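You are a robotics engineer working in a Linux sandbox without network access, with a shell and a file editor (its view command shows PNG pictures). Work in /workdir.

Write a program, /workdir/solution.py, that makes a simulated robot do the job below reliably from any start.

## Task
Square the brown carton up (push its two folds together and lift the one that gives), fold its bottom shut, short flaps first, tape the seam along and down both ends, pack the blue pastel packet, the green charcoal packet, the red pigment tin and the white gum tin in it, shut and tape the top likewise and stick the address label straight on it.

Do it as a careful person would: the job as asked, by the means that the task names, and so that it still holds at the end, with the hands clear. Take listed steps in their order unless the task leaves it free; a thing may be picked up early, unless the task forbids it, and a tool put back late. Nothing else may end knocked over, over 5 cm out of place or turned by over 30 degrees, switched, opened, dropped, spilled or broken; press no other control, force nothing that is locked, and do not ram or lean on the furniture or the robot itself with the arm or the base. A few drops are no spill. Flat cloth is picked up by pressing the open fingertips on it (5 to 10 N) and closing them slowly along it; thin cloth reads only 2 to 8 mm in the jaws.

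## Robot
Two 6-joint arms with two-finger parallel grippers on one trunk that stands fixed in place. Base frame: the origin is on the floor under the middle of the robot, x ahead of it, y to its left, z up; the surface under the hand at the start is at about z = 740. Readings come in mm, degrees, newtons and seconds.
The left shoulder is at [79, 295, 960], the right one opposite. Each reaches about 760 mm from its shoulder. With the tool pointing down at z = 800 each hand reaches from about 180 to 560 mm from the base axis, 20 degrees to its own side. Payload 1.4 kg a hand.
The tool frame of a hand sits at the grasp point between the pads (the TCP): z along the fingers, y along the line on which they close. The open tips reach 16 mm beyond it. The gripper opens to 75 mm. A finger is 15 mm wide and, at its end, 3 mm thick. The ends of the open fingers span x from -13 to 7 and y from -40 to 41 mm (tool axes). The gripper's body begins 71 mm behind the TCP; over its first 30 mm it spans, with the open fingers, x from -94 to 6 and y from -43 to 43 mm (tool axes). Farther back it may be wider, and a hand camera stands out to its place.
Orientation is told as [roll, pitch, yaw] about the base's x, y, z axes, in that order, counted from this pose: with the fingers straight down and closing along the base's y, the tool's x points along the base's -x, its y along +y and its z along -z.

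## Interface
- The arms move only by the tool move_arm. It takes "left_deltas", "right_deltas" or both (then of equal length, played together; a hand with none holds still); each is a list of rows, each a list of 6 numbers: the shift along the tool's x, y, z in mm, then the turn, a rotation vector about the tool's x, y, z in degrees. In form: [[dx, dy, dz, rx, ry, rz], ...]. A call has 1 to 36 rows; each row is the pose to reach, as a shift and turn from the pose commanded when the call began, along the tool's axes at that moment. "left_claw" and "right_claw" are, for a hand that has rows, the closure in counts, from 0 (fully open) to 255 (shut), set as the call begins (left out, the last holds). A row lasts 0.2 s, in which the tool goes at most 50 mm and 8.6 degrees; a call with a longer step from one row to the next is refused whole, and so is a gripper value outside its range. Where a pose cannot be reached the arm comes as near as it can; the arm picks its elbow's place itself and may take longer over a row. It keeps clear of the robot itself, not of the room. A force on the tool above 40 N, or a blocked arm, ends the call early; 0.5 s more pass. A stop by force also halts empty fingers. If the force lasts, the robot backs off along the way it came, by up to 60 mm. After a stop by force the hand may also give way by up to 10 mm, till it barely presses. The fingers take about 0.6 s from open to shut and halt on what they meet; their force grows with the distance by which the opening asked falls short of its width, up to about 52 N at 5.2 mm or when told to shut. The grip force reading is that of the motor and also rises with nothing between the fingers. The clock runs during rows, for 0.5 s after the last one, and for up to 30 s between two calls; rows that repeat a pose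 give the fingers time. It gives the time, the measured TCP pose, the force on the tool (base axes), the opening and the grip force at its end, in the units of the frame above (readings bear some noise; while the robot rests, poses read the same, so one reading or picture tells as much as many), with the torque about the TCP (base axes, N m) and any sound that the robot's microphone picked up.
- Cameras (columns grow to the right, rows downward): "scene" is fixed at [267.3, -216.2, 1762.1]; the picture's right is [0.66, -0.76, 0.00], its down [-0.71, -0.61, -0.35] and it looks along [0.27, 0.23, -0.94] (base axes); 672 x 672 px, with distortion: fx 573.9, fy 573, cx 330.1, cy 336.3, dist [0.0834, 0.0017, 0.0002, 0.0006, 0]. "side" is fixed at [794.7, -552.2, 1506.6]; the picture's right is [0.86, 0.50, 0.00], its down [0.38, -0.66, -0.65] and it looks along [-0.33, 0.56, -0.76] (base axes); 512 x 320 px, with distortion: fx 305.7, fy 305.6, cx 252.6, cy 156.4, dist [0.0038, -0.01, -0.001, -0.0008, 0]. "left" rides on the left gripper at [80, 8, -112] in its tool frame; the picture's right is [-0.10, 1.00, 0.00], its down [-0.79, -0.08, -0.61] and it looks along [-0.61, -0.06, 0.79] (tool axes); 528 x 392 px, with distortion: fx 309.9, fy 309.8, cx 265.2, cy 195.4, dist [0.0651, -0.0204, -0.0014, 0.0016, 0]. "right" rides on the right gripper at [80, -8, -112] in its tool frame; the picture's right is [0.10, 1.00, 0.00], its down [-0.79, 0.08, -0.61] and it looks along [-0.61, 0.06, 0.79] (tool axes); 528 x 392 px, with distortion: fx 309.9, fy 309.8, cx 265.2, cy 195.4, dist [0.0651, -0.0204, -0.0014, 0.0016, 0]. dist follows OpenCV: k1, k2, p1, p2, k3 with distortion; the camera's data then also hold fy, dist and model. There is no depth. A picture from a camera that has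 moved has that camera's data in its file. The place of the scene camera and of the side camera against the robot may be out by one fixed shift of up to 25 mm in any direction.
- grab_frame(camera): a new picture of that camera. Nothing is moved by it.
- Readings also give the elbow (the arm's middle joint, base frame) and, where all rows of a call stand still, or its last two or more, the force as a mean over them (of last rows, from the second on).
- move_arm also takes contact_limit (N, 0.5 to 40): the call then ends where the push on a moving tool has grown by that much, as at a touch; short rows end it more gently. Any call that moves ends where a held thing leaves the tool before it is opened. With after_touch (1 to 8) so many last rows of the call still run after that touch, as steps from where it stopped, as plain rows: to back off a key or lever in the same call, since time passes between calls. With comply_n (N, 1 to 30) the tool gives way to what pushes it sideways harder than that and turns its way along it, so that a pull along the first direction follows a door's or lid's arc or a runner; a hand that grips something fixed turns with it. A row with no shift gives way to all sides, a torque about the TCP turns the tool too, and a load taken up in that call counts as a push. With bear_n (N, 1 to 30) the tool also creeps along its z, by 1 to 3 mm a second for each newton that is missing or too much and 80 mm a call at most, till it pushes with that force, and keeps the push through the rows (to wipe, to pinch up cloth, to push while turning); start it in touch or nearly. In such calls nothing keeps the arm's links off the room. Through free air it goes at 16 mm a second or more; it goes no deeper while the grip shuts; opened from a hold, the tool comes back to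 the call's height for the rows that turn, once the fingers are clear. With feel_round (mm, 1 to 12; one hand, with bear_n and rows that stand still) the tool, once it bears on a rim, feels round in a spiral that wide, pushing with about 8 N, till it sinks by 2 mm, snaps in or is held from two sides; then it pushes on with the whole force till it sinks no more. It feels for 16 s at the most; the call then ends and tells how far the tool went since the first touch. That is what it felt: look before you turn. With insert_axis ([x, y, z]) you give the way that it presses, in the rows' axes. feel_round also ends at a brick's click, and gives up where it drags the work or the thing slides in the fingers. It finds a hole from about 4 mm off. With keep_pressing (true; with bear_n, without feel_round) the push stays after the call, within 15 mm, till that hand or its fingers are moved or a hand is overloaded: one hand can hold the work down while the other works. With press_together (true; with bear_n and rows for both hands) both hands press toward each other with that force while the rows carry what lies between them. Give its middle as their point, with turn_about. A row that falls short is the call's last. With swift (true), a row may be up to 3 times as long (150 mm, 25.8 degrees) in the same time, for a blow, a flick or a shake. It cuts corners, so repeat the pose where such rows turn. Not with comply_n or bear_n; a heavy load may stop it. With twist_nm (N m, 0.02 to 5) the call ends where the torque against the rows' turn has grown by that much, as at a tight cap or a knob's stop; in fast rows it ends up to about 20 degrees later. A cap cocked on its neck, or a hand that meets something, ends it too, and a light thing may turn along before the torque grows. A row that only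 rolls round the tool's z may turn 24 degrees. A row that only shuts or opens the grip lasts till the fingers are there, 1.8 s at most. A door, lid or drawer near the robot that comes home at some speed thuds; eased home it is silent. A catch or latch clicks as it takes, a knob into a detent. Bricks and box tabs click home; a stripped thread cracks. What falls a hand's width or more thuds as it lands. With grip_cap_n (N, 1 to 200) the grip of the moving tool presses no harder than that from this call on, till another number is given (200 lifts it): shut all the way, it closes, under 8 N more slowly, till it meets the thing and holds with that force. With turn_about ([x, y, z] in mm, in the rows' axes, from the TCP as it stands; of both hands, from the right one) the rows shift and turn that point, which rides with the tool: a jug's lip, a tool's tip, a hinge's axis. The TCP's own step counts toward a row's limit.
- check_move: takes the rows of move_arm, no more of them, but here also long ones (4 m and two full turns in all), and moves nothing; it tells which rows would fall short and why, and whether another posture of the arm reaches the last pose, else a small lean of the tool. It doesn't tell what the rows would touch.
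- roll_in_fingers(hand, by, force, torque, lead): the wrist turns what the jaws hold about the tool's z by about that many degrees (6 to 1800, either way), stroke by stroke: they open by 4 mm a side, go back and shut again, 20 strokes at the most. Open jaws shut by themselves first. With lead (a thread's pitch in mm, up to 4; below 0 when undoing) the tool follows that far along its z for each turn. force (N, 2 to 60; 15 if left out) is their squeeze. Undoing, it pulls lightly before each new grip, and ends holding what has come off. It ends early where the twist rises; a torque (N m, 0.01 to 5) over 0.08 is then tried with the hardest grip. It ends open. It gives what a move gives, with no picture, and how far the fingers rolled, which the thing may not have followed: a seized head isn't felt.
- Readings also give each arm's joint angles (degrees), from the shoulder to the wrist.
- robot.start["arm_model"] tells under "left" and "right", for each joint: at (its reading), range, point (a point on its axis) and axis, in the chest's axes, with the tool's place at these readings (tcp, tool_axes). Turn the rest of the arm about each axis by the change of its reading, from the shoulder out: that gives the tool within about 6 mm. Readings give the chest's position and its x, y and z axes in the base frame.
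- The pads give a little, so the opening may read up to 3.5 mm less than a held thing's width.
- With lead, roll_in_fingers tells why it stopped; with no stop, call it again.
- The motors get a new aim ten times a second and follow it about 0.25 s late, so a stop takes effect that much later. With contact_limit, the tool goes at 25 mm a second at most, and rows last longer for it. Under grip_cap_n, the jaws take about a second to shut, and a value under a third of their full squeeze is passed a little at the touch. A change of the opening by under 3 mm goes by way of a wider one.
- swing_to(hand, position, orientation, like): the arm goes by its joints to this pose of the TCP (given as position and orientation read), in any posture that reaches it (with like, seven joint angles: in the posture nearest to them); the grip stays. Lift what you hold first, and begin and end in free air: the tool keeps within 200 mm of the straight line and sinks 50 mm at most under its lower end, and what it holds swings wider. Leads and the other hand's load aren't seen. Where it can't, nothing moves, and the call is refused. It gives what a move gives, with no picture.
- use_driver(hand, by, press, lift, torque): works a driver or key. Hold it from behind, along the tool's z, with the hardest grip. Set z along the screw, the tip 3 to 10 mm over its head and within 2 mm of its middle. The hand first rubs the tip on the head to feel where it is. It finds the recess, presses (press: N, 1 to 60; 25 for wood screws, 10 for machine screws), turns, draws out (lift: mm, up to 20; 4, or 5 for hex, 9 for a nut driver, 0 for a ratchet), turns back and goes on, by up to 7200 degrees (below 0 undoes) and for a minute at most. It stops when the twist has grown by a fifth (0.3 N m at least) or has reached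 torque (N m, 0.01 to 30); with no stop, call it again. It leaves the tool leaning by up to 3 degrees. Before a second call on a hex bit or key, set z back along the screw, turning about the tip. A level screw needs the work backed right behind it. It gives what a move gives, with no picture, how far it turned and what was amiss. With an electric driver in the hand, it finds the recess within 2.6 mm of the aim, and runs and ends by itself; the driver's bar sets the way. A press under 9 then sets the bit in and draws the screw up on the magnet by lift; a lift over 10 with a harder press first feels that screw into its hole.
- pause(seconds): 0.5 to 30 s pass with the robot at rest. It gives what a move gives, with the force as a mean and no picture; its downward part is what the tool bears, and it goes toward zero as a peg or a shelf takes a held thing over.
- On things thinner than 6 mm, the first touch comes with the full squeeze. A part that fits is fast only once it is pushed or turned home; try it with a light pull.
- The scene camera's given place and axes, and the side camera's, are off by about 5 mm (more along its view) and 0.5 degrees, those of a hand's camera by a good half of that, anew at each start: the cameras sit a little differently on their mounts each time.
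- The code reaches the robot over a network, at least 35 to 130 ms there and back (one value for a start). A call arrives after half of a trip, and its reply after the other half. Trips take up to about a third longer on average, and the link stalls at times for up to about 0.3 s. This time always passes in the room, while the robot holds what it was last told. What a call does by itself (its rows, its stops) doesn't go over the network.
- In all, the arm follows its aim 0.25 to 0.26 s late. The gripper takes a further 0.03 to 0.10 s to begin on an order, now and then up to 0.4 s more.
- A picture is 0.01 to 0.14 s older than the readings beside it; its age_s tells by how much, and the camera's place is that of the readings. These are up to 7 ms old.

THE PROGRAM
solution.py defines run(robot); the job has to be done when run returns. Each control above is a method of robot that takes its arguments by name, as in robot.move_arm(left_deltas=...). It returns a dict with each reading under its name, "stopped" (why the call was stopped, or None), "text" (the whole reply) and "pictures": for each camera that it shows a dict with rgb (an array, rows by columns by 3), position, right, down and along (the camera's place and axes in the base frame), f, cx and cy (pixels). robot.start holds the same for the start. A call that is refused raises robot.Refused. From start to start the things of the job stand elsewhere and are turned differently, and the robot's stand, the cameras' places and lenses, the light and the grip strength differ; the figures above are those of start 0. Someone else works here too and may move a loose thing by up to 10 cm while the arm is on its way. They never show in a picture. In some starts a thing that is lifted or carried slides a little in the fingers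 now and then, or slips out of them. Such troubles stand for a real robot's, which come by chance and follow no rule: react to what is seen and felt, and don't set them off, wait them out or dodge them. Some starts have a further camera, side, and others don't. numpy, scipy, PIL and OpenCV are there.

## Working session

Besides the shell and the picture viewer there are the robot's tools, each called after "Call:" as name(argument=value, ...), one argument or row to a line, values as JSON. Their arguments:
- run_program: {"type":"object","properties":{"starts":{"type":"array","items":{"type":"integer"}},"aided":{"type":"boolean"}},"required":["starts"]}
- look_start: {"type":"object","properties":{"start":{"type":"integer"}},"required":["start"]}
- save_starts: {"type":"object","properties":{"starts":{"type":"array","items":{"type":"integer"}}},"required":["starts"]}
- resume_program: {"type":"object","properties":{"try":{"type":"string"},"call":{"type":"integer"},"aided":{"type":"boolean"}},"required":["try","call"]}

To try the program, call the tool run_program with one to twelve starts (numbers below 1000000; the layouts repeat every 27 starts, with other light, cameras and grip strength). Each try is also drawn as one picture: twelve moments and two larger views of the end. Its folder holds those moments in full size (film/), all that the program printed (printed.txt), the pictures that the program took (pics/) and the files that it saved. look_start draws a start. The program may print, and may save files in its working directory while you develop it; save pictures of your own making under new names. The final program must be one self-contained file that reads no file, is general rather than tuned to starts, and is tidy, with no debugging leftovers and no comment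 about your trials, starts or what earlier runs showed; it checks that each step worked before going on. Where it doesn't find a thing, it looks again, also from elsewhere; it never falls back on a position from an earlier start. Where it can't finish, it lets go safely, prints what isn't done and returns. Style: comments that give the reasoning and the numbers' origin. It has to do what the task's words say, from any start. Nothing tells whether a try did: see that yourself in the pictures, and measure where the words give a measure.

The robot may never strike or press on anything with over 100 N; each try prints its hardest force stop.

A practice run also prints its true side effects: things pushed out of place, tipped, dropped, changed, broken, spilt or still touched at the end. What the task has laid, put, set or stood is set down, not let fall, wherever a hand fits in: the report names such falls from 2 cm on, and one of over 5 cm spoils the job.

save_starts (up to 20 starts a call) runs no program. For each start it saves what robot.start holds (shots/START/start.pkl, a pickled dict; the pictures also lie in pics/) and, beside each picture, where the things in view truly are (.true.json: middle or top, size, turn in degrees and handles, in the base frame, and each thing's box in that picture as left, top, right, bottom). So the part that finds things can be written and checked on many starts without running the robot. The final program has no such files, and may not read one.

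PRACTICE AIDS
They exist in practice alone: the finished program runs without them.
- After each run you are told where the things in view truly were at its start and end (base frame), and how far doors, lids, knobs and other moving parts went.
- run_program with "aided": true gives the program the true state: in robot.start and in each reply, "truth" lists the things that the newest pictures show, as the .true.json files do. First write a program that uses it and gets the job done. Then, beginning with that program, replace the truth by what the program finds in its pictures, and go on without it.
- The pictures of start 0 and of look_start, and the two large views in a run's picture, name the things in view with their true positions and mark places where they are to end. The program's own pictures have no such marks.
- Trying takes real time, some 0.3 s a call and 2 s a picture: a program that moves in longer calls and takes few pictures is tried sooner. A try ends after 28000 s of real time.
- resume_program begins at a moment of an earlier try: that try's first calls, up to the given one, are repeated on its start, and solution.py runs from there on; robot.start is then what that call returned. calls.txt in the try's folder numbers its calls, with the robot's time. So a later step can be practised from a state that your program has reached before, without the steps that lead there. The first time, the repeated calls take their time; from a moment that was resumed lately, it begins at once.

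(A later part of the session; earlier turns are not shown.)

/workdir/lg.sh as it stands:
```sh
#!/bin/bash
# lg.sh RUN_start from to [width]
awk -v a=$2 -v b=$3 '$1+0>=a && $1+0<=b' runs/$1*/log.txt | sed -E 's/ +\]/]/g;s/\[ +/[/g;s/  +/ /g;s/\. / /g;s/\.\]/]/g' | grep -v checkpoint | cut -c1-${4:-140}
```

```bash
cd /workdir; ls runs/060_start9; cat runs/060_start9/printed.txt | head -30; ./lg.sh 060_start9 330 700 200 | head -150
```

```text
calls.txt
ck_00_64.60.bin
ck_01_180.50.bin
ck_02_244.80.bin
ck_03_271.80.bin
ck_04_309.90.bin
ck_05_377.10.bin
ck_06_686.10.bin
ck_07_780.40.bin
ck_08_937.20.bin
ck_09_998.20.bin
ck_10_1059.80.bin
ck_11_1401.70.bin
ck_12_1427.60.bin
ck_13_1600.30.bin
film
film.png
log.txt
moves.txt
pics
printed.txt
solution.py
views.bin
the red tin was no longer in its place; trying again
the tape does not show all along the seam and down both ends; trying again
the tape does not show all along the seam and down both ends; trying again
340.3 fit 2 share 0.62 [441.8 -68.5 876.5] -40.9 moved [1.8 -3.5 0] [87.5 0 0 0 0 -0.4 98 2.5 103.8]
340.3 > crease
377.1 fit 2 share 0.66 [440 -69.8 876.5] -41.4 moved [-1.8 -1.2 0] [87.5 0 0 0 0 50.7 95 51 102.3]
377.1 fold the long bottom flaps | c 438,-70,876 hd -42 up 0,-100,0 bbf=53 fbf=53 ftf=2 lbf=103 lw=88 rbf=97 rw=88
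377.1 > ready_gun
377.1 > take_gun
382.2 fit 1 share 0.75 [625.1 -611.5 769] 10.1 moved [-1.2 -0.6 0] 
392.7 > put_gun
402.7 fit 1 share 0.75 [630.3 -614.3 769] 24.5 moved [-0 0.7 0] 
402.7 > take_gun
408.6 fit 1 share 0.73 [630.2 -615.9 769] 23.6 moved [-0.1 -1.6 0] 
428.3 fit 2 share 0.56 [619.3 -222.4 1185.4] 177.7 moved [0 0 0] [-5.7 -0.4 -0.5 1.4 -0.8 -1]
433.8 fit 2 share 0.70 [441 -70.5 876.5] -41.3 moved [1.1 -0.7 0] [87.7 0 0 0 0 52.3 96.2 52.2 103.8]
449.8 R 551,-164,883 e 4,0,3 F 1,2,0 L 374,-16,928 e -7,1,-3 F 3,-2,-17 | c 441,-68,876 hd -42 up 0,-100,0 bbf=90 btf=2 fbf=90 lbf=103 lw=88 rbf=97
452.4 heard rip
452.4 R 541,-159,879 e -2,1,0 F -2,6,0 L 375,-17,928 e -6,0,-2 F 4,-3,-17 | c 441,-67,876 hd -42 up 0,-100,0 bbf=90 fbf=90 lbf=103 lw=88 rbf=97
454.3 heard rip
454.3 R 540,-160,914 e -2,0,-5 F -2,5,-2 L 375,-17,928 e -6,0,-2 F 4,-3,-17 | c 441,-67,876 hd -42 up 0,-100,0 bbf=90 fbf=90 lbf=103 lw=88 rbf=97
456.0 heard rip
456.0 R 523,-148,943 e -5,0,-2 F 1,1,-3 L 374,-16,927 e -7,2,-3 F 2,-2,-17 | c 441,-67,876 hd -42 up 0,-100,0 bbf=90 fbf=90 lbf=103 lw=88 rbf=97
459.5 R 525,-150,934 e 0,-5,-9 F 2,3,-8 L 375,-17,929 e -6,1,-2 F 2,-2,-14 | c 441,-67,876 hd -42 up 0,-100,0 bbf=90 fbf=90 lbf=103 lw=88 rbf=97
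463.6 heard rip, rip
463.6 R 430,-63,934 e 4,-6,-9 F 1,2,-7 L 375,-16,928 e -6,1,-2 F 2,-2,-14 | c 441,-67,876 hd -42 up 0,-100,0 bbf=90 fbf=90 lbf=103 lw=88 rbf=97
468.9 fit 1 share 0.61 [442.2 -67.1 876.5] -41.6 moved [1.1 3.4 0] [87.7 0 0 0 0 90 96.2 90 103.8]
481.8 allowed True [21 27 97 12 40 -3]
483.7 heard rip
483.7 R 393,-27,935 e -5,1,-8 F -2,-2,-2 L 464,4,930 e 1,2,-1 F 2,-3,-14 | c 440,-69,877 hd -42 up 0,-100,0 bbf=90 fbf=90 lbf=103 lw=88 rw=88
485.4 heard rip
485.4 R 370,-4,937 e -4,2,-6 F -2,-1,-3 L 464,4,929 e 1,2,-1 F 2,-3,-14 | c 440,-69,877 hd -42 up 0,-100,0 bbf=90 fbf=90 lbf=103 lw=88 rw=88
487.8 heard rip
487.8 R 341,27,917 e 4,1,4 F -4,-1,3 L 464,4,928 e 1,3,-2 F 2,-3,-17 | c 440,-69,877 hd -42 up 0,-100,0 bbf=90 fbf=90 lbf=103 lw=88 rw=88
491.3 heard rip
491.3 R 347,19,915 e 6,-3,6 F 6,-2,-1 L 463,4,928 e 0,3,-3 F 0,-2,-17 | c 440,-69,877 hd -42 up 0,-100,0 bbf=90 fbf=90 lbf=103 lw=88 rw=88
492.8 heard rip
492.8 R 346,17,884 e 5,-6,6 F 5,-4,-2 L 463,4,928 e 0,3,-3 F 0,-2,-16 | c 440,-69,877 hd -42 up 0,-100,0 bbf=90 fbf=90 lbf=103 lw=88 rw=88
494.5 heard snap
494.5 R 340,20,878 e -1,-3,-1 F 5,1,-4 L 463,4,928 e 0,2,-3 F 1,-2,-17 | c 440,-69,877 hd -42 up 0,-100,0 bbf=90 fbf=90 lbf=103 lw=88 rw=88
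496.0 R 315,49,883 e -4,7,-3 F 0,-1,2 L 463,3,928 e 0,2,-3 F 2,-3,-17 | c 440,-69,877 hd -42 up 0,-100,0 bbf=90 fbf=90 lbf=103 lw=88 rw=88
511.6 > put_gun
520.4 fit 1 share 0.75 [633.6 -617.8 769] 22.1 moved [3.4 -2 0] 
530.5 fit 2 share 0.59 [441.5 -68.1 876.5] -41.7 moved [-0.7 -1 0] [87.5 0 0 0 0 81.7 95.8 88.9 102.7]
530.5 > recover
537.1 > take_gun
541.6 fit 1 share 0.75 [634.9 -621.8 769] 21.8 moved [1.3 -4 0] 
563.8 fit 2 share 0.62 [618.9 -221.3 1189.7] 177.3 moved [0 0 0] [-4.6 -0.2 -0.3 0.5 -0.3 -1.6]
570.2 fit 2 share 0.63 [441.3 -68.4 876.5] -41.3 moved [-0.2 -0.3 0] [87.8 0 0 0 0 87.4 95.3 88.4 98.8]
587.0 R 549,-163,881 e 2,-1,1 F 1,2,1 L 364,-2,928 e -17,13,-3 F 5,-5,-22 | c 439,-68,876 hd -42 up 0,-100,0 bbf=90 fbf=90 lbf=103 lw=88 rw=88
588.5 heard rip
588.5 R 544,-157,881 e 1,1,3 F -2,6,-1 L 364,-3,928 e -17,13,-3 F 7,-6,-21 | c 439,-68,876 hd -42 up 0,-100,0 bbf=90 fbf=90 lbf=103 lw=88 rw=88
590.4 heard rip
590.4 R 544,-158,915 e 1,-1,-3 F -2,5,-2 L 364,-3,928 e -17,13,-3 F 7,-6,-21 | c 440,-68,876 hd -42 up 0,-100,0 bbf=90 fbf=90 lbf=103 lw=88
592.1 R 526,-148,945 e -3,-2,-1 F 1,2,-4 L 364,-3,927 e -18,13,-3 F 5,-5,-21 | c 440,-68,876 hd -42 up 0,-100,0 bbf=90 fbf=90 lbf=103 lw=88
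593.6 heard rip
593.6 R 527,-148,932 e 1,-6,-10 F 2,2,-8 L 364,-2,928 e -17,14,-2 F 5,-5,-18 | c 440,-68,876 hd -42 up 0,-100,0 bbf=90 fbf=90 lbf=103 lw=88
597.8 heard rip, rip, rip
597.8 R 428,-63,933 e 2,-7,-10 F 0,0,-7 L 364,-2,927 e -17,14,-3 F 5,-5,-18 | c 440,-68,876 hd -42 up 0,-100,0 bbf=90 fbf=90 lbf=103 lw=88
605.5 fit 1 share 0.58 [439.1 -69.5 876.5] -41.1 moved [-2.1 -1 0] [87.8 0 0 0 0 90 95.3 90 98.8]
615.7 allowed True [19 58 46 76 41 94]
617.6 heard rip
617.6 R 388,-30,935 e -5,0,-8 F -2,-2,-2 L 481,-20,930 e -1,0,-1 F 1,-1,-14 | c 440,-69,877 hd -42 up 0,-100,0 bbf=90 fbf=90 lbf=103 lw=88 rw=88
619.4 heard rip
619.4 R 365,-7,936 e -5,2,-6 F -1,-1,-2 L 482,-20,930 e 0,1,-1 F 0,0,-14 | c 440,-69,877 hd -42 up 0,-100,0 bbf=90 fbf=90 lbf=103 lw=88 rw=88
621.7 heard rip
621.7 R 337,22,915 e 4,-1,3 F -4,-1,3 L 483,-18,928 e 1,2,-3 F 0,0,-16 | c 440,-69,877 hd -42 up 0,-100,0 bbf=90 fbf=90 lbf=103 lw=88 rw=88
625.3 R 343,13,913 e 6,-7,5 F 7,-1,-1 L 483,-17,928 e 1,3,-2 F -1,0,-17 | c 440,-69,877 hd -42 up 0,-100,0 bbf=90 fbf=90 lbf=103 lw=88 rw=88
626.9 heard rip
626.9 R 343,11,884 e 6,-8,6 F 5,-3,-2 L 480,-17,929 e -2,3,-2 F 0,0,-16 | c 440,-69,877 hd -42 up 0,-100,0 bbf=90 fbf=90 lbf=103 lw=88 rw=88
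628.6 heard snap
628.6 R 338,17,881 e 1,-2,3 F 6,1,-6 L 479,-17,928 e -2,4,-3 F 0,0,-16 | c 441,-69,877 hd -42 up 0,-100,0 bbf=90 fbf=90 lbf=103 lw=88 rw=88
630.1 R 311,44,885 e -4,5,-2 F -1,-1,3 L 479,-18,928 e -3,3,-2 F 1,-1,-16 | c 441,-69,877 hd -42 up 0,-100,0 bbf=90 fbf=90 lbf=103 lw=88 rw=88
645.5 > put_gun
657.0 fit 1 share 0.73 [637.3 -621.7 769] 20.1 moved [2.4 0.1 0] 
666.5 fit 2 share 0.64 [441.4 -69 876.5] -41.2 moved [2.2 0.5 0] [87.5 0 0 0 0 87.3 95.7 87.2 98.1]
673.1 fit 1 share 0.64 [440.8 -68.2 876.5] -41.5 moved [-0.6 0.8 0] [87.5 0 0 0 0 87.3 95.7 87.2 98.1]
676.0 fit 1 share 0.61 [442.1 -68.3 876.5] -41.5 moved [0.7 0.7 0] [87.5 0 0 0 0 87.3 95.7 87.2 98.1]
683.7 fit 1 share 0.60 [442.2 -65.9 876.5] -41.6 moved [0.8 3.1 0] [87.5 0 0 0 0 87.3 95.7 87.2 98.1]
686.1 fit 1 share 0.51 [440.6 -70.7 876.5] -40.8 moved [-0.8 -1.7 0] [87.5 0 0 0 0 87.3 95.7 87.2 98.1]
686.1 tape the bottom | c 441,-68,876 hd -42 up 0,-100,0 bbf=90 fbf=90 lbf=103 rbf=97 rw=88
686.1 > carry_carton
```

```bash
cd /workdir; for s in 4 6 9 10 11 12 13; do echo "== $s"; cat runs/060_start$s/printed.txt | head; grep -B4 '> recover' runs/060_start$s/log.txt | sed -E 's/ +\]/]/g;s/\[ +/[/g;s/  +/ /g;s/\. / /g;s/\.\]/]/g' | cut -c1-200| grep -v -E 'heard|^--' ; done 2>&1 | head -150
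```

```text
== 4
the tape does not show all along the seam and down both ends; trying again
the carton was not seen as expected; trying again
500.9 R 298,44,887 e -1,5,0 F -2,-2,4 L 467,-14,932 e -2,-1,1 F 0,0,-13 | c 414,-52,876 hd -38 up 0,-100,0 bbf=90 fbf=90 lbf=101 lw=88 rbf=100 rw=88
517.0 > put_gun
527.6 fit 1 share 0.75 [580.7 -578.3 769] 34.6 moved [2.3 -4.5 0] 
539.4 fit 2 share 0.70 [429.7 -66.5 876.5] -39.3 moved [1 -2.7 0] [87.8 0 0 0 0 100 98.6 80.3 100.3]
539.4 > recover
805.4 fit 3 share 0.00 [390 -5.9 792.3] -90.0 moved [0 0 0] [87.9 0 0 0 0 90 90 90 90]
810.4 fit 4 share 0.00 [390 -5.9 792.3] -90.0 moved [0 0 0] [87.9 0 0 0 0 90 90 90 90]
815.4 fit 5 share 0.00 [390 -5.9 792.3] -90.0 moved [0 0 0] [87.9 0 0 0 0 90 90 90 90]
819.7 fit 6 share 0.00 [390 -5.9 792.3] -90.0 moved [0 0 0] [87.9 0 0 0 0 90 90 90 90]
819.7 > recover
== 6
the roller is not on the seam; trying again
the roller is not on the seam; trying again
414.2 R 531,-156,908 e -2,-1,-10 F -2,4,-1 L 366,-14,930 e -5,-1,0 F 3,-4,-17 | c 417,-70,876 hd -42 up 0,-100,0 bbf=90 fbf=87 lbf=98 lw=88 rbf=99
416.3 R 519,-143,943 e 0,-1,-3 F 0,1,-2 L 366,-13,930 e -5,-1,0 F 1,-2,-18 | c 418,-70,876 hd -42 up 0,-100,0 bbf=90 fbf=87 lbf=98 lw=88 rbf=99
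418.0 R 527,-161,912 e 11,-22,-31 F 0,2,-4 L 366,-14,931 e -5,-2,1 F 1,-2,-15 | c 418,-70,876 hd -42 up 0,-100,0 bbf=90 fbf=87 lbf=98 lw=88 rbf=99
418.0 > recover
534.6 R 533,-156,911 e -1,-1,-8 F -2,5,-2 L 356,-3,930 e -16,10,0 F 5,-6,-21 | c 416,-71,876 hd -43 up 0,-100,0 bbf=90 fbf=88 lbf=98 lw=88 rbf=99
536.5 R 522,-146,945 e 3,-3,-1 F 1,2,-4 L 356,-3,930 e -16,10,0 F 3,-4,-22 | c 416,-71,876 hd -43 up 0,-100,0 bbf=90 fbf=88 lbf=98 lw=88 rbf=99
538.1 R 530,-162,916 e 13,-22,-26 F 1,3,-5 L 357,-3,930 e -15,10,0 F 3,-5,-19 | c 417,-71,876 hd -42 up 0,-100,0 bbf=90 fbf=88 lbf=98 lw=88 rbf=99
538.1 > recover
== 9
the red tin was no longer in its place; trying again
the tape does not show all along the seam and down both ends; trying again
the tape does not show all along the seam and down both ends; trying again
146.8 > shift_good left red tin
149.0 fit 1 share 0.00 [586.3 181.4 740] 0.0 moved [0 0 0] 
151.3 fit 2 share 0.66 [655.1 145.2 740] 0.0 moved [1.1 -2.8 0] 
151.3 ! shift_good the red tin was no longer in its place
151.3 > recover
496.0 R 315,49,883 e -4,7,-3 F 0,-1,2 L 463,3,928 e 0,2,-3 F 2,-3,-17 | c 440,-69,877 hd -42 up 0,-100,0 bbf=90 fbf=90 lbf=103 lw=88 rw=88
511.6 > put_gun
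520.4 fit 1 share 0.75 [633.6 -617.8 769] 22.1 moved [3.4 -2 0] 
530.5 fit 2 share 0.59 [441.5 -68.1 876.5] -41.7 moved [-0.7 -1 0] [87.5 0 0 0 0 81.7 95.8 88.9 102.7]
530.5 > recover
1217.6 fit 1 share 0.53 [482 -64.1 794] -43.8 moved [0 1.1 0] [92.8 90 90 90 90 87.5 95.3 85 99.2]
1221.2 fit 1 share 0.56 [483 -66.6 794] -44.4 moved [1 -1.5 0] [92.8 90 90 90 90 87.5 95.3 85 99.2]
1224.8 fit 1 share 0.58 [481.7 -63.9 794] -44.2 moved [-0.3 1.2 0] [92.8 90 90 90 90 87.5 95.3 85 99.2]
1230.7 fit 1 share 0.59 [482.3 -65.1 794] -43.8 moved [0.3 0.1 0] [92.8 90 90 90 90 87.5 95.3 85 99.2]
1230.7 > recover
== 10
the tape does not show all along the seam and down both ends; trying again
the green packet was no longer in its place; trying again
494.6 fit 1 share 0.58 [439.5 -64.1 876.5] -41.0 moved [0.3 1.4 0] [87.9 0 0 0 0 85.1 98.6 87.6 99.1]
496.5 fit 1 share 0.61 [440.4 -64.2 876.5] -41.2 moved [1.3 1.3 0] [87.9 0 0 0 0 85.1 98.6 87.6 99.1]
498.7 fit 1 share 0.60 [440.2 -62.7 876.5] -40.9 moved [1 2.8 0] [87.9 0 0 0 0 85.1 98.6 87.6 99.1]
500.5 fit 1 share 0.69 [440.2 -65.2 876.5] -41.1 moved [1 0.3 0] [87.9 0 0 0 0 85.1 98.6 87.6 99.1]
500.5 > recover
788.0 > pack green packet
792.3 fit 1 share 0.40 [497.7 212.7 740] 117.8 moved [-4.7 -6.9 0] 
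794.9 fit 2 share 0.85 [518.2 163.7 740] 118.1 moved [0.2 -0.3 0] 
794.9 ! pack the green packet was no longer in its place
794.9 > recover
== 11
the roller is not on the seam; trying again
the tape does not show all along the seam and down both ends; trying again
a move was stopped: stopped in row 32 (right hand): the force on the tool passed its limit at 40 N (the readings are from after the stop); the commanded pose is now the measured one; trying again
the label was not seen in the fingers; trying again
the label was not found; trying again
FAILED at 1441.4 <run_path>.GiveUp: the label was not found
352.2 R 529,-153,912 e -1,1,-6 F -3,4,-2 L 360,-16,931 e -7,-3,0 F 4,-4,-17 | c 427,-64,876 hd -41 up 0,-100,0 bbf=90 fbf=87 lbf=100 lw=88 rbf=98
353.9 R 515,-144,945 e -1,-2,-1 F 1,1,-2 L 359,-15,930 e -8,-2,-1 F 2,-2,-18 | c 427,-64,876 hd -41 up 0,-100,0 bbf=90 fbf=87 lbf=100 lw=88 rbf=98
355.7 R 522,-161,914 e 9,-22,-28 F 0,2,-3 L 359,-16,930 e -8,-2,0 F 2,-2,-15 | c 427,-64,876 hd -41 up 0,-100,0 bbf=90 fbf=87 lbf=100 lw=88 rbf=98
355.7 > recover
515.0 R 297,42,884 e -4,2,-2 F 0,-1,3 L 491,-35,930 e -2,0,-1 F 0,-1,-13 | c 427,-66,876 hd -41 up 0,-100,0 bbf=90 fbf=90 lbf=100 lw=88 rbf=98 rw=88
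529.7 > put_gun
540.2 fit 1 share 0.71 [685.9 -524.2 769] 33.7 moved [4.2 -4.2 0] 
549.8 fit 2 share 0.60 [424.7 -66.3 876.5] -40.4 moved [-3.3 -1.1 0] [87.8 0 0 0 0 88 83.9 74.8 83]
549.8 > recover
1265.9 fit 1 share 0.97 [676 204.5 815] -114.0 moved [1.7 0.4 0] 
1296.2 fit 2 share 0.55 [447.2 -86.4 959.1] -132.0 moved [0 0 -0.3] [0.4 2.4 1.2 14.3]
1296.2 fit 2 share 0.52 [478.8 -64.7 794] -42.2 moved [-0.7 -2.8 0] [92.3 90 90 90 90 90 90 90 90]
1344.1 STOP stopped in row 32 (right hand): the force on the tool passed its limit at 40 N (the readings are from after the stop); the commanded pose is now the measured one [] [array([40., 27., 0., 1
1344.1 > recover
1360.3 fit 2 share 0.35 [446.2 -90.5 960] -132.5 moved [0 0 -0.1] [2.2 -4.3 2.8 12]
1363.8 fit 3 share 0.27 [446.2 -90.5 960] -132.5 moved [0 0 -0.1] [2.2 -4.3 2.8 12]
1366.5 fit 4 share 0.26 [446.2 -90.5 960] -132.5 moved [0 0 -0.1] [2.2 -4.3 2.8 12]
1369.6 fit 5 share 0.26 [446.2 -90.5 960] -132.5 moved [0 0 -0.1] [2.2 -4.3 2.8 12]
1369.6 > recover
1376.2 > take_label
1384.0 fit 1 share 0.00 [676 204.5 815] -114.0 moved [0 0 0] 
1405.7 ! take_label the label was not found
1405.7 > recover
== 12
the tape does not show all along the seam and down both ends; trying again
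the carton was not seen as expected; trying again
the red tin was no longer in its place; trying again
the tape does not show all along the seam and down both ends; trying again
493.2 fit 1 share 0.59 [418 -66.9 876.5] -43.7 moved [-0.9 -1.9 0] [87.4 0 0 0 0 89.4 99.6 88.2 101]
496.0 fit 1 share 0.69 [418.2 -65.9 876.5] -43.7 moved [-0.7 -0.9 0] [87.4 0 0 0 0 89.4 99.6 88.2 101]
499.1 fit 1 share 0.60 [418.9 -66 876.5] -43.4 moved [-0 -1 0] [87.4 0 0 0 0 89.4 99.6 88.2 101]
501.9 fit 1 share 0.59 [419 -66.9 876.5] -42.9 moved [0.1 -1.9 0] [87.4 0 0 0 0 89.4 99.6 88.2 101]
501.9 > recover
740.9 fit 3 share 0.00 [390 -5.9 792.2] -90.0 moved [0 0 0] [87.7 0 0 0 0 90 90 90 90]
744.5 fit 4 share 0.00 [390 -5.9 792.2] -90.0 moved [0 0 0] [87.7 0 0 0 0 90 90 90 90]
749.0 fit 5 share 0.00 [390 -5.9 792.2] -90.0 moved [0 0 0] [87.7 0 0 0 0 90 90 90 90]
754.0 fit 6 share 0.00 [390 -5.9 792.2] -90.0 moved [0 0 0] [87.7 0 0 0 0 90 90 90 90]
754.0 > recover
915.5 fit 1 share 0.00 [502.7 147.5 740] 0.0 moved [0 0 0] 
919.6 fit 2 share 0.55 [550.7 213.6 740] 0.0 moved [4.7 -2.4 0] 
919.6 ! shift_good the red tin was no longer in its place
919.6 ! pack the red tin was no longer in its place
919.6 > recover
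1304.5 fit 1 share 0.55 [479.4 -59.5 794] -43.9 moved [-0.4 -1.9 0] [92.3 90 90 90 90 85.9 97.1 85.6 99]
1307.3 fit 1 share 0.78 [480.3 -59.3 794] -43.7 moved [0.4 -1.7 0] [92.3 90 90 90 90 85.9 97.1 85.6 99]
1309.7 fit 1 share 0.59 [478.8 -60.9 794] -44.0 moved [-1 -3.3 0] [92.3 90 90 90 90 85.9 97.1 85.6 99]
1312.7 fit 1 share 0.65 [480.1 -59.1 794] -44.1 moved [0.2 -1.5 0] [92.3 90 90 90 90 85.9 97.1 85.6 99]
1312.7 > recover
== 13
the white tin was no longer in its place; trying again
the tape does not show all along the seam and down both ends; trying again
707.7 > pack white tin
712.1 fit 1 share 0.00 [507.3 277.1 740] 0.0 moved [0 0 0] 
717.7 fit 2 share 0.87 [452.9 311.9 740] 0.0 moved [-1.1 3.9 0] 
717.7 ! pack the white tin was no longer in its place
717.7 > recover
1037.0 fit 1 share 0.51 [451.3 -57.4 794] -60.0 moved [0 1 0] [92.5 90 90 90 90 86.8 97.1 85.9 96.5]
1040.6 fit 1 share 0.59 [451.4 -58.6 794] -60.2 moved [0.1 -0.1 0] [92.5 90 90 90 90 86.8 97.1 85.9 96.5]
1044.5 fit 1 share 0.67 [447.7 -60 794] -61.6 moved [-3.6 -1.5 0] [92.5 90 90 90 90 86.8 97.1 85.9 96.5]
1048.6 fit 1 share 0.64 [453.4 -57.7 794] -59.8 moved [2.2 0.7 0] [92.5 90 90 90 90 86.8 97.1 85.9 96.5]
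1048.6 > recover
```

```bash
cd /workdir; cat src/75_opening.py src/60_scene.py
```

```text
# ---------------------------------------------------------------- making the carton up

# Where the fingertips press on the flat carton to slide it: on its two upper walls, well apart.
FLAT_TIPS = {"left": vec((-40, 20, 11)), "right": vec((190, 20, 13))}


def lay_out(scene):
    """Bring the flat carton to where both hands can get at its folds."""
    def merit(pose):
        return squaring_merit(scene, *pose[0][:2], heading(pose[1][:, 0]))

    for _ in range(3):
        if merit(scene.things["carton"].pose) > merit(scene.squaring_spot) - 0.7:
            return
        drag(scene, "carton", FLAT_TIPS, scene.squaring_spot, 6)


def see_carton(scene, shift=10, corner=3, flaps=10, hands=HANDS, from_here=False):
    """Fit the carton to a picture from each of the hands, and to further ones if those leave a doubt."""
    old, views = scene.things["carton"], []
    spread = np.r_[shift, shift, 0, 0, 0, shift / 2.5, corner, np.zeros(4), np.full(4, flaps)]
    points = outline_of(old)[::3]
    for count, hand in enumerate(3 * hands):
        stay = from_here and count < len(hands)
        views.append(scene.picture(hand) if stay else scene.look(hand, points, distances=(300, 480), unlike=views))
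        if count + 1 >= len(hands):
            found = scene.eyes.fit(old, views, spread)
            if found.share > 0.5:
                scene.things["carton"], scene.carton_doubts = found, []
                return found
    scene.carton_doubts = scene.carton_doubts or [old]
    raise GiveUp("the carton was not seen as expected")


def find_carton(scene):
    """Find the carton anew after a mishap, in whichever of its possible states fits best."""
    guesses, views = [scene.things["carton"], *scene.carton_doubts], []
    points = np.vstack([outline_of(guess) for guess in guesses])
    low, high = points.min(0) - 50, points.max(0) + 30
    room = Room([*scene.parts("carton"), fixed(block(*np.c_[low, high].ravel()))])
    for hand in 2 * HANDS:
        scene.step_aside(*HANDS)
        for _ in range(2):
            views.append(scene.look(hand, points[::len(points) // 24], room, distances=(350, 520), unlike=views))
        fits = []
        for guess in guesses:
            spread = np.r_[20, 20, 0, 0, 0, 8, 10, np.zeros(4), np.full(4, 15 * (guess.build is carton_parts))]
            nearby = next(candidates(scene.eyes, views, guess, np.arange(-32, 33, 8), scene.edges, scene.parts("carton")))[0]
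            fits += [scene.eyes.fit(start, views, spread) for start in (guess, nearby)]
        found = max(fits, key=lambda fit: fit.share)
        if found.share > 0.5 and len(views) > 2:
            scene.things["carton"], scene.carton_doubts = found, []
            return
    raise GiveUp("the carton was not found")


# The push that turns the walls is great while they lie flat and falls as they rise: corner angles and newtons.
OPENING_PUSH = np.array([(0, 25), (10, 22), (20, 15), (30, 8), (45, 4), (60, 2), (75, 1), (108, 1), (114, 0)])
# Slid so far to the right, the carton stays within the right hand's reach as it leans over.
SLIDE = 110


def fold_goal(thing, hand, angle, slide=0, up=0, out=0, share=1):
    """Where a hand works on its fold of the lying carton at a corner angle, and its push."""
    u, v, _ = thing.axes.T
    push = -SIDE[hand] * np.interp(angle, *OPENING_PUSH.T) * u
    if hand == "left":
        # It holds the left fold back till the wall above that begins to lean over it.
        along, height = np.interp(angle, [108, 120, 135], [-123, -193, -263]), np.interp(angle, [108, 120, 135], [3, 63, 133])
        lean, down = np.interp(angle, [85, 100], [35, 48]), np.interp(angle, [20, 35], [3, 1]) * (slide == 0)
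        up += 12 * (slide > 0)
    else:
        # Leaning over the fold, the finger keeps it from riding up and off the tip.
        along, height = WIDTH * vec(*cs(angle)) + (115, np.interp(angle, [0, 10, 95, 135], [3, -10, -8, -14]))
        lean, down = np.interp(angle, [20, 85, 110, 135], [25, 10, 30, 35]), 2 * ramp(angle, 70, 100)
    # Once it is off the table, the right hand also points away from the robot, which eases its reach.
    forward = 20 * ramp(angle, 30, 75) * (hand == "right")
    return Goal(thing.place + (along + slide + SIDE[hand] * out) * u + (height + up) * Z,
                turn(v, -lean) @ axes_from(-Z, -v) @ about(1, -forward), share * (push - down * Z))


def press_open(scene, widest):
    """Push the two folds together and lead the right one, which gives, up and over to the widest angle."""
    body, start = scene.body, scene.things["carton"].shape[CORNER] - FLAT_CORNER

    def goals(angle, **changes):
        return {hand: fold_goal(scene.things["carton"], hand, angle, **changes) for hand in HANDS}

    def follow(*stages):
        body.move({hand: [stage[hand] for stage in stages] for hand in HANDS}, rows=3)

    def lag():
        return sum(SIDE[hand] * (body.pose(hand)[0] - body.aim(hand).place) @ u for hand in HANDS)

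    u = scene.things["carton"].axes[:, 0]
    scene.carton_doubts = [scene.things["carton"].changed(np.r_[share * SLIDE * u, 0, 0, 0, corner - start, np.zeros(8)])
                           for corner, share in ((0, 0), (25, 0), (55, 0), (85, 0.8))]
    body.travel(goals(start, up=70, out=17), scene.room(), dict.fromkeys(HANDS, 75))
    if not scene.confirm("carton", *HANDS):
        raise GiveUp("the carton was no longer in its place")
    body.move(goals(start, up=20, out=17, share=0), dict.fromkeys(HANDS, 0), step=12)
    body.settle(*HANDS)
    # The fingertips feel for the table, so as to catch folds that are only 7 mm thick.
    body.move({hand: goal._replace(force=-2 * Z) for hand, goal in goals(start, out=17).items()}, rows=6)
    follow(goals(start, share=0.2), goals(start, share=0.6), goals(start))
    follow(*[goals(max(angle, start)) for angle in (10, 20, 30, 45, 60, 75, 85)])
    # A stiff carton is first lifted flat; the hands then lag, and press the harder till it gives.
    for share in (1, 4, 7, 10):
        if lag() > 40:
            follow(goals(85, share=share))
    if abs(lag()) > 45:
        raise GiveUp("the carton did not open between the fingertips")
    follow(*[goals(85, slide=slide) for slide in (1, SLIDE / 2, SLIDE)])
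    follow(*[goals(angle, slide=SLIDE) for angle in (95, 108, 114, 120, (120 + widest) / 2, widest)])
    body.wait(4)
    body.move({"right": [goals(angle, slide=SLIDE, up=out / 2, out=out, share=0)["right"]
                         for angle, out in ((120, 0), (105, 5), (90, 15), (80, 50))]})
    scene.things["carton"] = scene.things["carton"].changed(np.r_[0.85 * SLIDE * u, 0, 0, 0, 88 - start, np.zeros(8)])


def standing(pose, corner, lower, upper):
    """The carton with an open or shut end on a table pose; lower and upper are the folds of short and long flaps."""
    foot = HEIGHT / 2 + (FLAP if lower[1] == 0 else BOARD)
    return Thing(carton_parts, (pose[0] + foot * Z, pose[1]), np.r_[corner, lower[::-1] * 2, upper[::-1] * 2])


def swing_up(thing, spot, along, pitch):
    """Poses of the fingertips as they stand the lying carton on the spot, holding its flap 30 mm from the edge."""
    tilts, pivot = np.r_[0:91:10, 90], vec(0, HEIGHT / 2 + FLAP, 0)
    hinge = vec(WIDTH * cs(thing.shape[CORNER])[0] + along, -HEIGHT / 2, WIDTH + 1.5 * BOARD)
    # The wrist's range has them bend the flap out at first and in at the end, which about cancels.
    axes = about(0, -np.r_[np.linspace(pitch, 78, 10), 62]) @ axes_from(Y, X)
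    tips = about(0, -tilts) @ (hinge - pivot) - (FLAP - 30) * axes[:, :, 2]
    # In the last pose they have let go and drawn back.
    tips[-1] = tips[-2] + 44 * Z
    # The edge that the carton turns on would jam if pushed, so it is drawn and lifted to its place in the first half.
    tips[:, 2] += np.interp(tilts, [10, 30, 50, 60, 80], [0, 8, 8, 4, 0])
    begin, end = chained(thing.pose, (pivot, np.eye(3))), chained(spot, (-(WIDTH / 2 + BOARD) * Y, np.eye(3)))
    return chained(stepped(begin, np.outer(ramp(tilts, 0, 50), pose_step(begin, end))), (tips, axes))


def stand_up(scene):
    """Lift the squared carton by its upper near flap, so that it swings over and stands on its top flaps."""
    body, thing, room = scene.body, scene.things["carton"], scene.room("carton")
    choices, scores = [], []
    # It is set down as near to the folding spot as the right hand reaches.
    for right, along, pitch in zip(*grid(np.arange(0, 241, 20), [30, 0, -30], [32, 40])):
        spot = scene.folding_spot[0] - right * Y, scene.folding_spot[1]
        places, axes = swing_up(thing, spot, along, pitch)
        before = places[0] - 38 * thing.axes[:, 1] + (11 - (FLAP - 30) * cs(pitch)[1]) * Z
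        choices.append((spot, places, axes, before))
        scores.append(ease(body.arms["right"], np.vstack([before, places]), axes[np.r_[0, :len(axes)]], room).min()
                      - right / 160 - pitch / 20)
    spot, places, axes, before = choices[best_of(scores, "lift the carton by its flap")[0]]
    body.travel({"left": ASIDE, "right": Goal(before, axes[0])}, scene.room(), {"right": 57})
    body.settle("right")
    body.move({"right": Goal(before + 32 * thing.axes[:, 1] - 11 * Z)}, step=10)
    body.move({"right": Goal(places[0])}, {"right": 0}, rows=6, grip_cap_n=200)
    if not 0.5 < body.opening("right") < 7:
        raise GiveUp("the flap to lift the carton by was missed")
    scene.carton_doubts = [thing, standing(spot, thing.shape[CORNER], (0, 0), (0, 0))]
    body.move({"right": map(Goal, places[1:-1], axes[1:-1])}, step=15)
    scene.things["carton"] = scene.carton_doubts[-1]
    body.grip("right", 45)
    body.move({"right": Goal(places[-1], axes[-1])}, step=15)


# ---------------------------------------------------------------- looking

# Joint angles at which an arm waits out of the way, over its own end of the table.
ASIDE = vec(-50, -12, 95, 55, 90, 0)
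ORIENTATIONS = cone(-Z, 95, 13000)[0]


def patch(x, y, depth, breadth):
    """A grid of points on the table."""
    return vec(*[(x + i * depth / 2, y + j * breadth / 2, TABLE + 20) for i in (-1, 0, 1) for j in (-1, -0.3, 0.3, 1)])


# Until the things are found, the hands keep out of all the space that they might fill.
UNKNOWN_ROOM = Room([fixed(block(150, 1200, -900, 900, 0, 810)), fixed(block(500, 1200, -300, 500, 0, 830)),
                     fixed(block(640, 1200, -900, 900, 0, 1020))])
CARTON_AREA, GUN_AREA = patch(430, -200, 330, 520), patch(450, -530, 380, 200)
NEAR_GOODS_AREA, FAR_GOODS_AREA = patch(400, 170, 320, 520), patch(620, 100, 300, 460)
WHOLE_TABLE = [("left", NEAR_GOODS_AREA), ("left", FAR_GOODS_AREA), ("right", CARTON_AREA), ("right", GUN_AREA)]


def resting(build, height=0, shape=()):
    return Thing(build, ((TABLE + height) * Z, np.eye(3)), shape)


# What is searched for: a sample of the thing, and the headings that it may have.
SOUGHT = {"carton": (resting(lying_carton_parts, 0, [FLAT_CORNER] + [0] * 8), np.arange(-150, -29, 4)),
          "gun": (resting(gun_parts, GUN_HEIGHT), np.arange(-60, 90, 5)),
          "label": (resting(label_parts, 75), np.arange(-175, 0, 6)),
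          **{name: (resting(build), np.arange(0, 180, 10) if "packet" in name else [0]) for name, build in GOODS.items()}}


def sliding(thing, shift, turn):
    """The spread of a thing that can only slide and turn on the table."""
    return np.r_[shift, shift, 0, 0, 0, turn, np.zeros(len(thing.shape))]


# A thing in the fingers: its name, the thing as it lay before, the fingertips' pose on it and the width between them.
Held = namedtuple("Held", "name thing grasp width")


class Scene:
    """The robot and all that it knows of the table."""

    def __init__(self, robot):
        self.body = Body(robot)
        self.eyes = Eyes(self.body.arms)
        self.things = {}
        self.turned_over = False
        self.packed = {}            # the goods that are in the carton, with their places in its axes
        self.in_hand = {}           # for each hand that holds a thing, the Held
        self.lost = {}              # for each hand that has lost a thing, the Held and where the hand was
        self.carton_doubts = []     # other states in which the carton may be, if the present step goes wrong
        self.gun_home = None        # the pose in which the gun lay when it was first taken
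        self.edges = None           # x of the table's front edge, y of its left edge
        self.rng = np.random.default_rng(0)
        self.first_views = {hand: self.view_of(hand, robot.start) for hand in HANDS}

    def parts(self, *without):
        return [part for name, thing in self.things.items() if name not in without for part in thing.parts()]

    def room(self, *without):
        return Room(self.parts(*without))

    def view_of(self, hand, reply):
        body = self.body
        # The other arm is masked out, but not what it holds.
        bare = copy(body.arms[other(hand)])
        bare.held = NOTHING
        return View(reply["pictures"][hand], body.arms[hand], body.q(hand), body.opening(hand), bare.balls(body.q(other(hand))))

    def picture(self, hand):
        return self.view_of(hand, self.body.robot.grab_frame(camera=hand))

    def vantage(self, hand, points, room, distances=(230, 420), unlike=()):
        """A free posture, not far off, from which the camera sees the points, and differently from earlier views."""
        body, lens, n = self.body, self.first_views[hand], len(ORIENTATIONS)
        arm, axes = body.arms[hand], ORIENTATIONS @ MOUNT[hand][1]
        # The lower half of the picture is mostly filled by the fingers.
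        sight = apply(axes, unit(self.rng.uniform((-0.3, -0.4, 1), (0.3, -0.05, 1), (n, 3))))
        eye = points.mean(0) - sight * self.rng.uniform(*distances, (n, 1))
        q, margin = arm.joints(eye + apply(ORIENTATIONS, arm.point - MOUNT[hand][0]), ORIENTATIONS)
        q, eye, axes, sight = (a[(margin > 4) & (sight[:, 2] < -0.45)] for a in (q, eye, axes, sight))
        seen = lens.shows(*lens.project((ORIGIN, np.eye(3)), (points - eye[:, None]) @ axes))
        merit = -0.5 * sight[:, 2] - np.abs(q - body.drives[hand].aim).max(1) / 250
        if unlike:
            merit += np.min([norm(sight - unit(points.mean(0) - self.eyes.camera(view)[0])).clip(max=0.7)
                             + (norm((q - view.q)[:, :5]) / 60 + 2 * (view.hand != hand)).clip(max=1.3)
                             for view in unlike], 0)
        free = body.gap_function(hand, room, body.drives[other(hand)].aim)
        others = body.arms[other(hand)].balls(body.q(other(hand)))
        best = np.argsort(-merit - 3 * seen.mean(1))[:500]
        best = best[free(q[best]) > 30][:120]
        if not len(best):
            raise GiveUp(f"the {hand} hand finds no place to look from")
        rays = points[:, None] + np.linspace(0.12, 0.9, 14)[:, None] * (eye[best, None, None] - points[:, None])
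        clear = (room.gaps(rays, 0).min(-1) > 6) & (ball_gap((rays, np.zeros(14)), others) > 10)
        return q[best[np.argmax(merit[best] + 3 * (seen[best] & clear).mean(1))]]

    def look(self, hand, points, room=None, **wishes):
        room = room or self.room()
        for tries_left in (2, 1, 0):
            try:
                self.body.travel({hand: self.vantage(hand, points, room, **wishes)}, room)
                return self.picture(hand)
            except GiveUp:
                if not tries_left:
                    raise

    def holds(self, hand):
        # The pads give, so the opening reads up to 3.5 mm less than the width.
        return -7 < self.body.opening(hand) - self.in_hand[hand].width < 4

    def check_hold(self, hand):
        if not self.holds(hand):
            raise GiveUp(f"the {self.in_hand[hand].name} is not in the fingers")

    def hover(self, name, hand, grasp, height):
        """Bring the open hand to so high over a grasp of a thing, till its camera agrees to within a few mm."""
        for _ in range(4):
            before = self.things[name]
            if not self.confirm(name, hand):
                raise GiveUp(f"the {name} was no longer in its place")
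            place, axes = chained(self.things[name].pose, grasp)
            if norm(self.things[name].place - before.place) < 5 and self.things[name].share > 0.55:
                break
            self.body.move({hand: Goal(place + height * Z, axes)}, rows=2)
        return place, axes

    def step_aside(self, *hands):
        self.body.travel({hand: ASIDE for hand in hands}, self.room())

    def search(self, name, views, learn=False, spread=(7, 5)):
        """Search the whole table for a thing, and note where it is.  False if the views do not show it."""
        sample, yaws = SOUGHT[name]
        spread = sliding(sample, spread[0], spread[1] * (len(yaws) > 1))
        for guess, score in candidates(self.eyes, views, sample, yaws, self.edges, self.parts(name)):
            found = self.eyes.fit(guess, views, spread, learn) if score > 0.3 else guess
            if found.share > 0.48:
                self.things[name] = found
                return True
        return False

    def hunt(self, name, views, areas, room=None, **wishes):
        """Search the views for a thing, then further ones of the (hand, area)s till it shows."""
        for hand, area in [*areas, (None, None)]:
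            if views and self.search(name, views, **wishes):
                return
            if hand:
                self.body.travel({other(hand): ASIDE}, room or self.room())
                views.append(self.look(hand, area, room, distances=(280, 480), unlike=views))
        raise GiveUp(f"the {name} was not found")

    def confirm(self, name, *hands):
        """Take a thing's place anew from where the hands are.  False if it had to be looked for from elsewhere."""
        old, views = self.things[name], [self.picture(hand) for hand in hands]
        least = 0.25 if old.faint else 0.5
        found = self.eyes.fit(old, views, sliding(old, 5, 4 * (len(SOUGHT[name][1]) > 1)), least=0.8 * least)
        if found.share > least and norm(found.place - old.place) < 14:
            self.things[name], found.faint = found, old.faint
            return True
        corners = outline_of(old)
        around = patch(*corners.mean(0)[:2], *(np.ptp(corners, axis=0)[:2] + 160))
        views.append(self.look(hands[-1], around, unlike=views))
        self.hunt(name, views, [(hands[0], around), *WHOLE_TABLE])
        self.things[name].faint = norm(self.things[name].place - old.place) < 14
        return False


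def survey(scene):
    """Find everything, from postures that differ enough to tell the arms' errors as well."""
    views = list(scene.first_views.values())
    for hand, areas in (("right", [CARTON_AREA] * 3 + [FAR_GOODS_AREA, CARTON_AREA, CARTON_AREA, GUN_AREA, GUN_AREA]),
                        ("left", [NEAR_GOODS_AREA, FAR_GOODS_AREA] * 2 + [CARTON_AREA] * 4)):
        scene.body.travel({other(hand): ASIDE}, UNKNOWN_ROOM)
        for area in areas:
            views.append(scene.look(hand, area, UNKNOWN_ROOM, distances=(330, 520), unlike=views))
    interpret(scene, views)


def interpret(scene, views):
    eyes, things = scene.eyes, scene.things
    # The flat carton is large enough to be found while the cameras' poses are still some degrees off.
    scene.edges = table_edges(eyes, views)[0] + 15, 600
    scene.hunt("carton", views, [("left", CARTON_AREA), ("right", CARTON_AREA)], UNKNOWN_ROOM, learn=True, spread=(20, 5))
    scene.edges = table_edges(eyes, views)
    scene.hunt("gun", views, [("right", GUN_AREA)] * 2, UNKNOWN_ROOM, learn=True)
    # Sunlight on the table can look as white as the card, so only the back right is searched for it.
    back_right = scene.edges[0] + 330, 80
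    foot, _ = next(candidates(eyes, views, resting(card_foot_parts), np.arange(-111, -68, 3), back_right, scene.parts()))
    things["card"] = Thing(card_parts, foot.pose)
    elsewhere = [("left", FAR_GOODS_AREA), ("left", NEAR_GOODS_AREA), ("right", FAR_GOODS_AREA), ("right", CARTON_AREA)]
    scene.hunt("label", views, elsewhere, UNKNOWN_ROOM, learn=True)
    things["feeder"] = Thing(feeder_parts, chained(things["label"].pose, inverse(LABEL_ON_FEEDER)))
    for name in GOODS:
        scene.hunt(name, views, elsewhere, UNKNOWN_ROOM)
    things["carton"] = eyes.fit(things["carton"], views, sliding(things["carton"], 5, 2))
```

```bash
cd /workdir; cat dev/pic.py; ./lg.sh 060_start10 430 502 170 | grep -v heard; python dev/pic.py 060_start10:488:502
```

```text
import sys,glob,cv2,numpy as np,os
# pic.py RUN:t0:t1[:cams] ...  pictures between two times
ims=[]; W=int(os.environ.get('W',440))
if os.path.exists('/workdir/v/a.png'): os.remove('/workdir/v/a.png')
for a in sys.argv[1:]:
    r,t0,t1,*c=a.split(':'); d=glob.glob(f'/workdir/runs/{r}')[0]
    f=sorted([x for x in glob.glob(d+'/pics/*.png') if not x.split('/')[-1].startswith('000')],key=lambda x:int(x.split('/')[-1].split('_')[0]))
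    T=[float(l.split()[1]) for l in open(d+'/calls.txt') if 'grab' in l][-len(f):]
    for x,t in zip(f,T):
        if float(t0)<=t<=float(t1) and x.split('_')[-1][0] in (c[0] if c else 'lr'):
            i=cv2.imread(x); i=cv2.resize(i[:320] if 'scene' not in x else i[130:537],(W,W*320//528),interpolation=cv2.INTER_AREA); cv2.putText(i,'%.0f %s'%(t,x.split('_')[-1][0]),(3,14),0,.5,(0,255,255),1); ims.append(i)
ims=ims[:12]; c=min(1320//W,len(ims)); ims+=[0*ims[0]]*(-len(ims)%c); cv2.imwrite('/workdir/v/a.png',np.vstack([np.hstack(ims[i:i+c]) for i in range(0,len(ims),c)]))
430.9 R 367,-7,937 e -3,-2,-5 F -1,-1,-3 L 481,-15,930 e -2,1,0 F 1,-1,-14 | c 436,-61,876 hd -42 up 0,-100,0 bbf=90 fbf=90 lbf=100 lw=88
433.2 R 335,28,919 e 2,1,7 F -2,-1,2 L 482,-14,929 e 0,1,-2 F 0,-1,-17 | c 436,-61,876 hd -42 up 0,-100,0 bbf=90 fbf=90 lbf=100 lw=88
436.6 R 343,17,912 e 6,-6,3 F 6,-1,-1 L 482,-14,929 e -1,1,-2 F -2,1,-17 | c 436,-61,876 hd -42 up 0,-100,0 bbf=90 fbf=90 lbf=100 lw=88
438.1 R 340,14,881 e 3,-9,3 F 1,-3,1 L 481,-14,929 e -1,2,-2 F -2,1,-16 | c 436,-61,876 hd -42 up 0,-100,0 bbf=90 fbf=90 lbf=100 lw=88
439.7 R 336,19,877 e -1,-4,-2 F 5,1,-5 L 481,-14,929 e -1,2,-2 F -1,0,-17 | c 436,-61,877 hd -41 up 0,-100,0 bbf=90 fbf=90 lbf=100 lw=88
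441.1 R 311,46,885 e -3,4,-2 F -1,-1,3 L 481,-14,928 e -1,2,-2 F 1,-1,-17 | c 436,-61,877 hd -41 up 0,-100,0 bbf=90 fbf=90 lbf=100 lw=88
454.4 > put_gun
465.5 fit 1 share 0.71 [631.4 -567.3 769] 29.1 moved [2.6 -2.7 0] 
475.4 fit 2 share 0.71 [439.2 -65.5 876.5] -41.0 moved [-0.6 -0.4 0] [87.9 0 0 0 0 85.1 98.6 87.6 99.1]
482.2 fit 1 share 0.44 [438.6 -64.9 876.5] -41.3 moved [-0.6 0.6 0] [87.9 0 0 0 0 85.1 98.6 87.6 99.1]
484.4 fit 1 share 0.58 [439.6 -64.7 876.5] -41.5 moved [0.5 0.8 0] [87.9 0 0 0 0 85.1 98.6 87.6 99.1]
494.6 fit 1 share 0.58 [439.5 -64.1 876.5] -41.0 moved [0.3 1.4 0] [87.9 0 0 0 0 85.1 98.6 87.6 99.1]
496.5 fit 1 share 0.61 [440.4 -64.2 876.5] -41.2 moved [1.3 1.3 0] [87.9 0 0 0 0 85.1 98.6 87.6 99.1]
498.7 fit 1 share 0.60 [440.2 -62.7 876.5] -40.9 moved [1 2.8 0] [87.9 0 0 0 0 85.1 98.6 87.6 99.1]
500.5 fit 1 share 0.69 [440.2 -65.2 876.5] -41.1 moved [1 0.3 0] [87.9 0 0 0 0 85.1 98.6 87.6 99.1]
500.5 > recover
```

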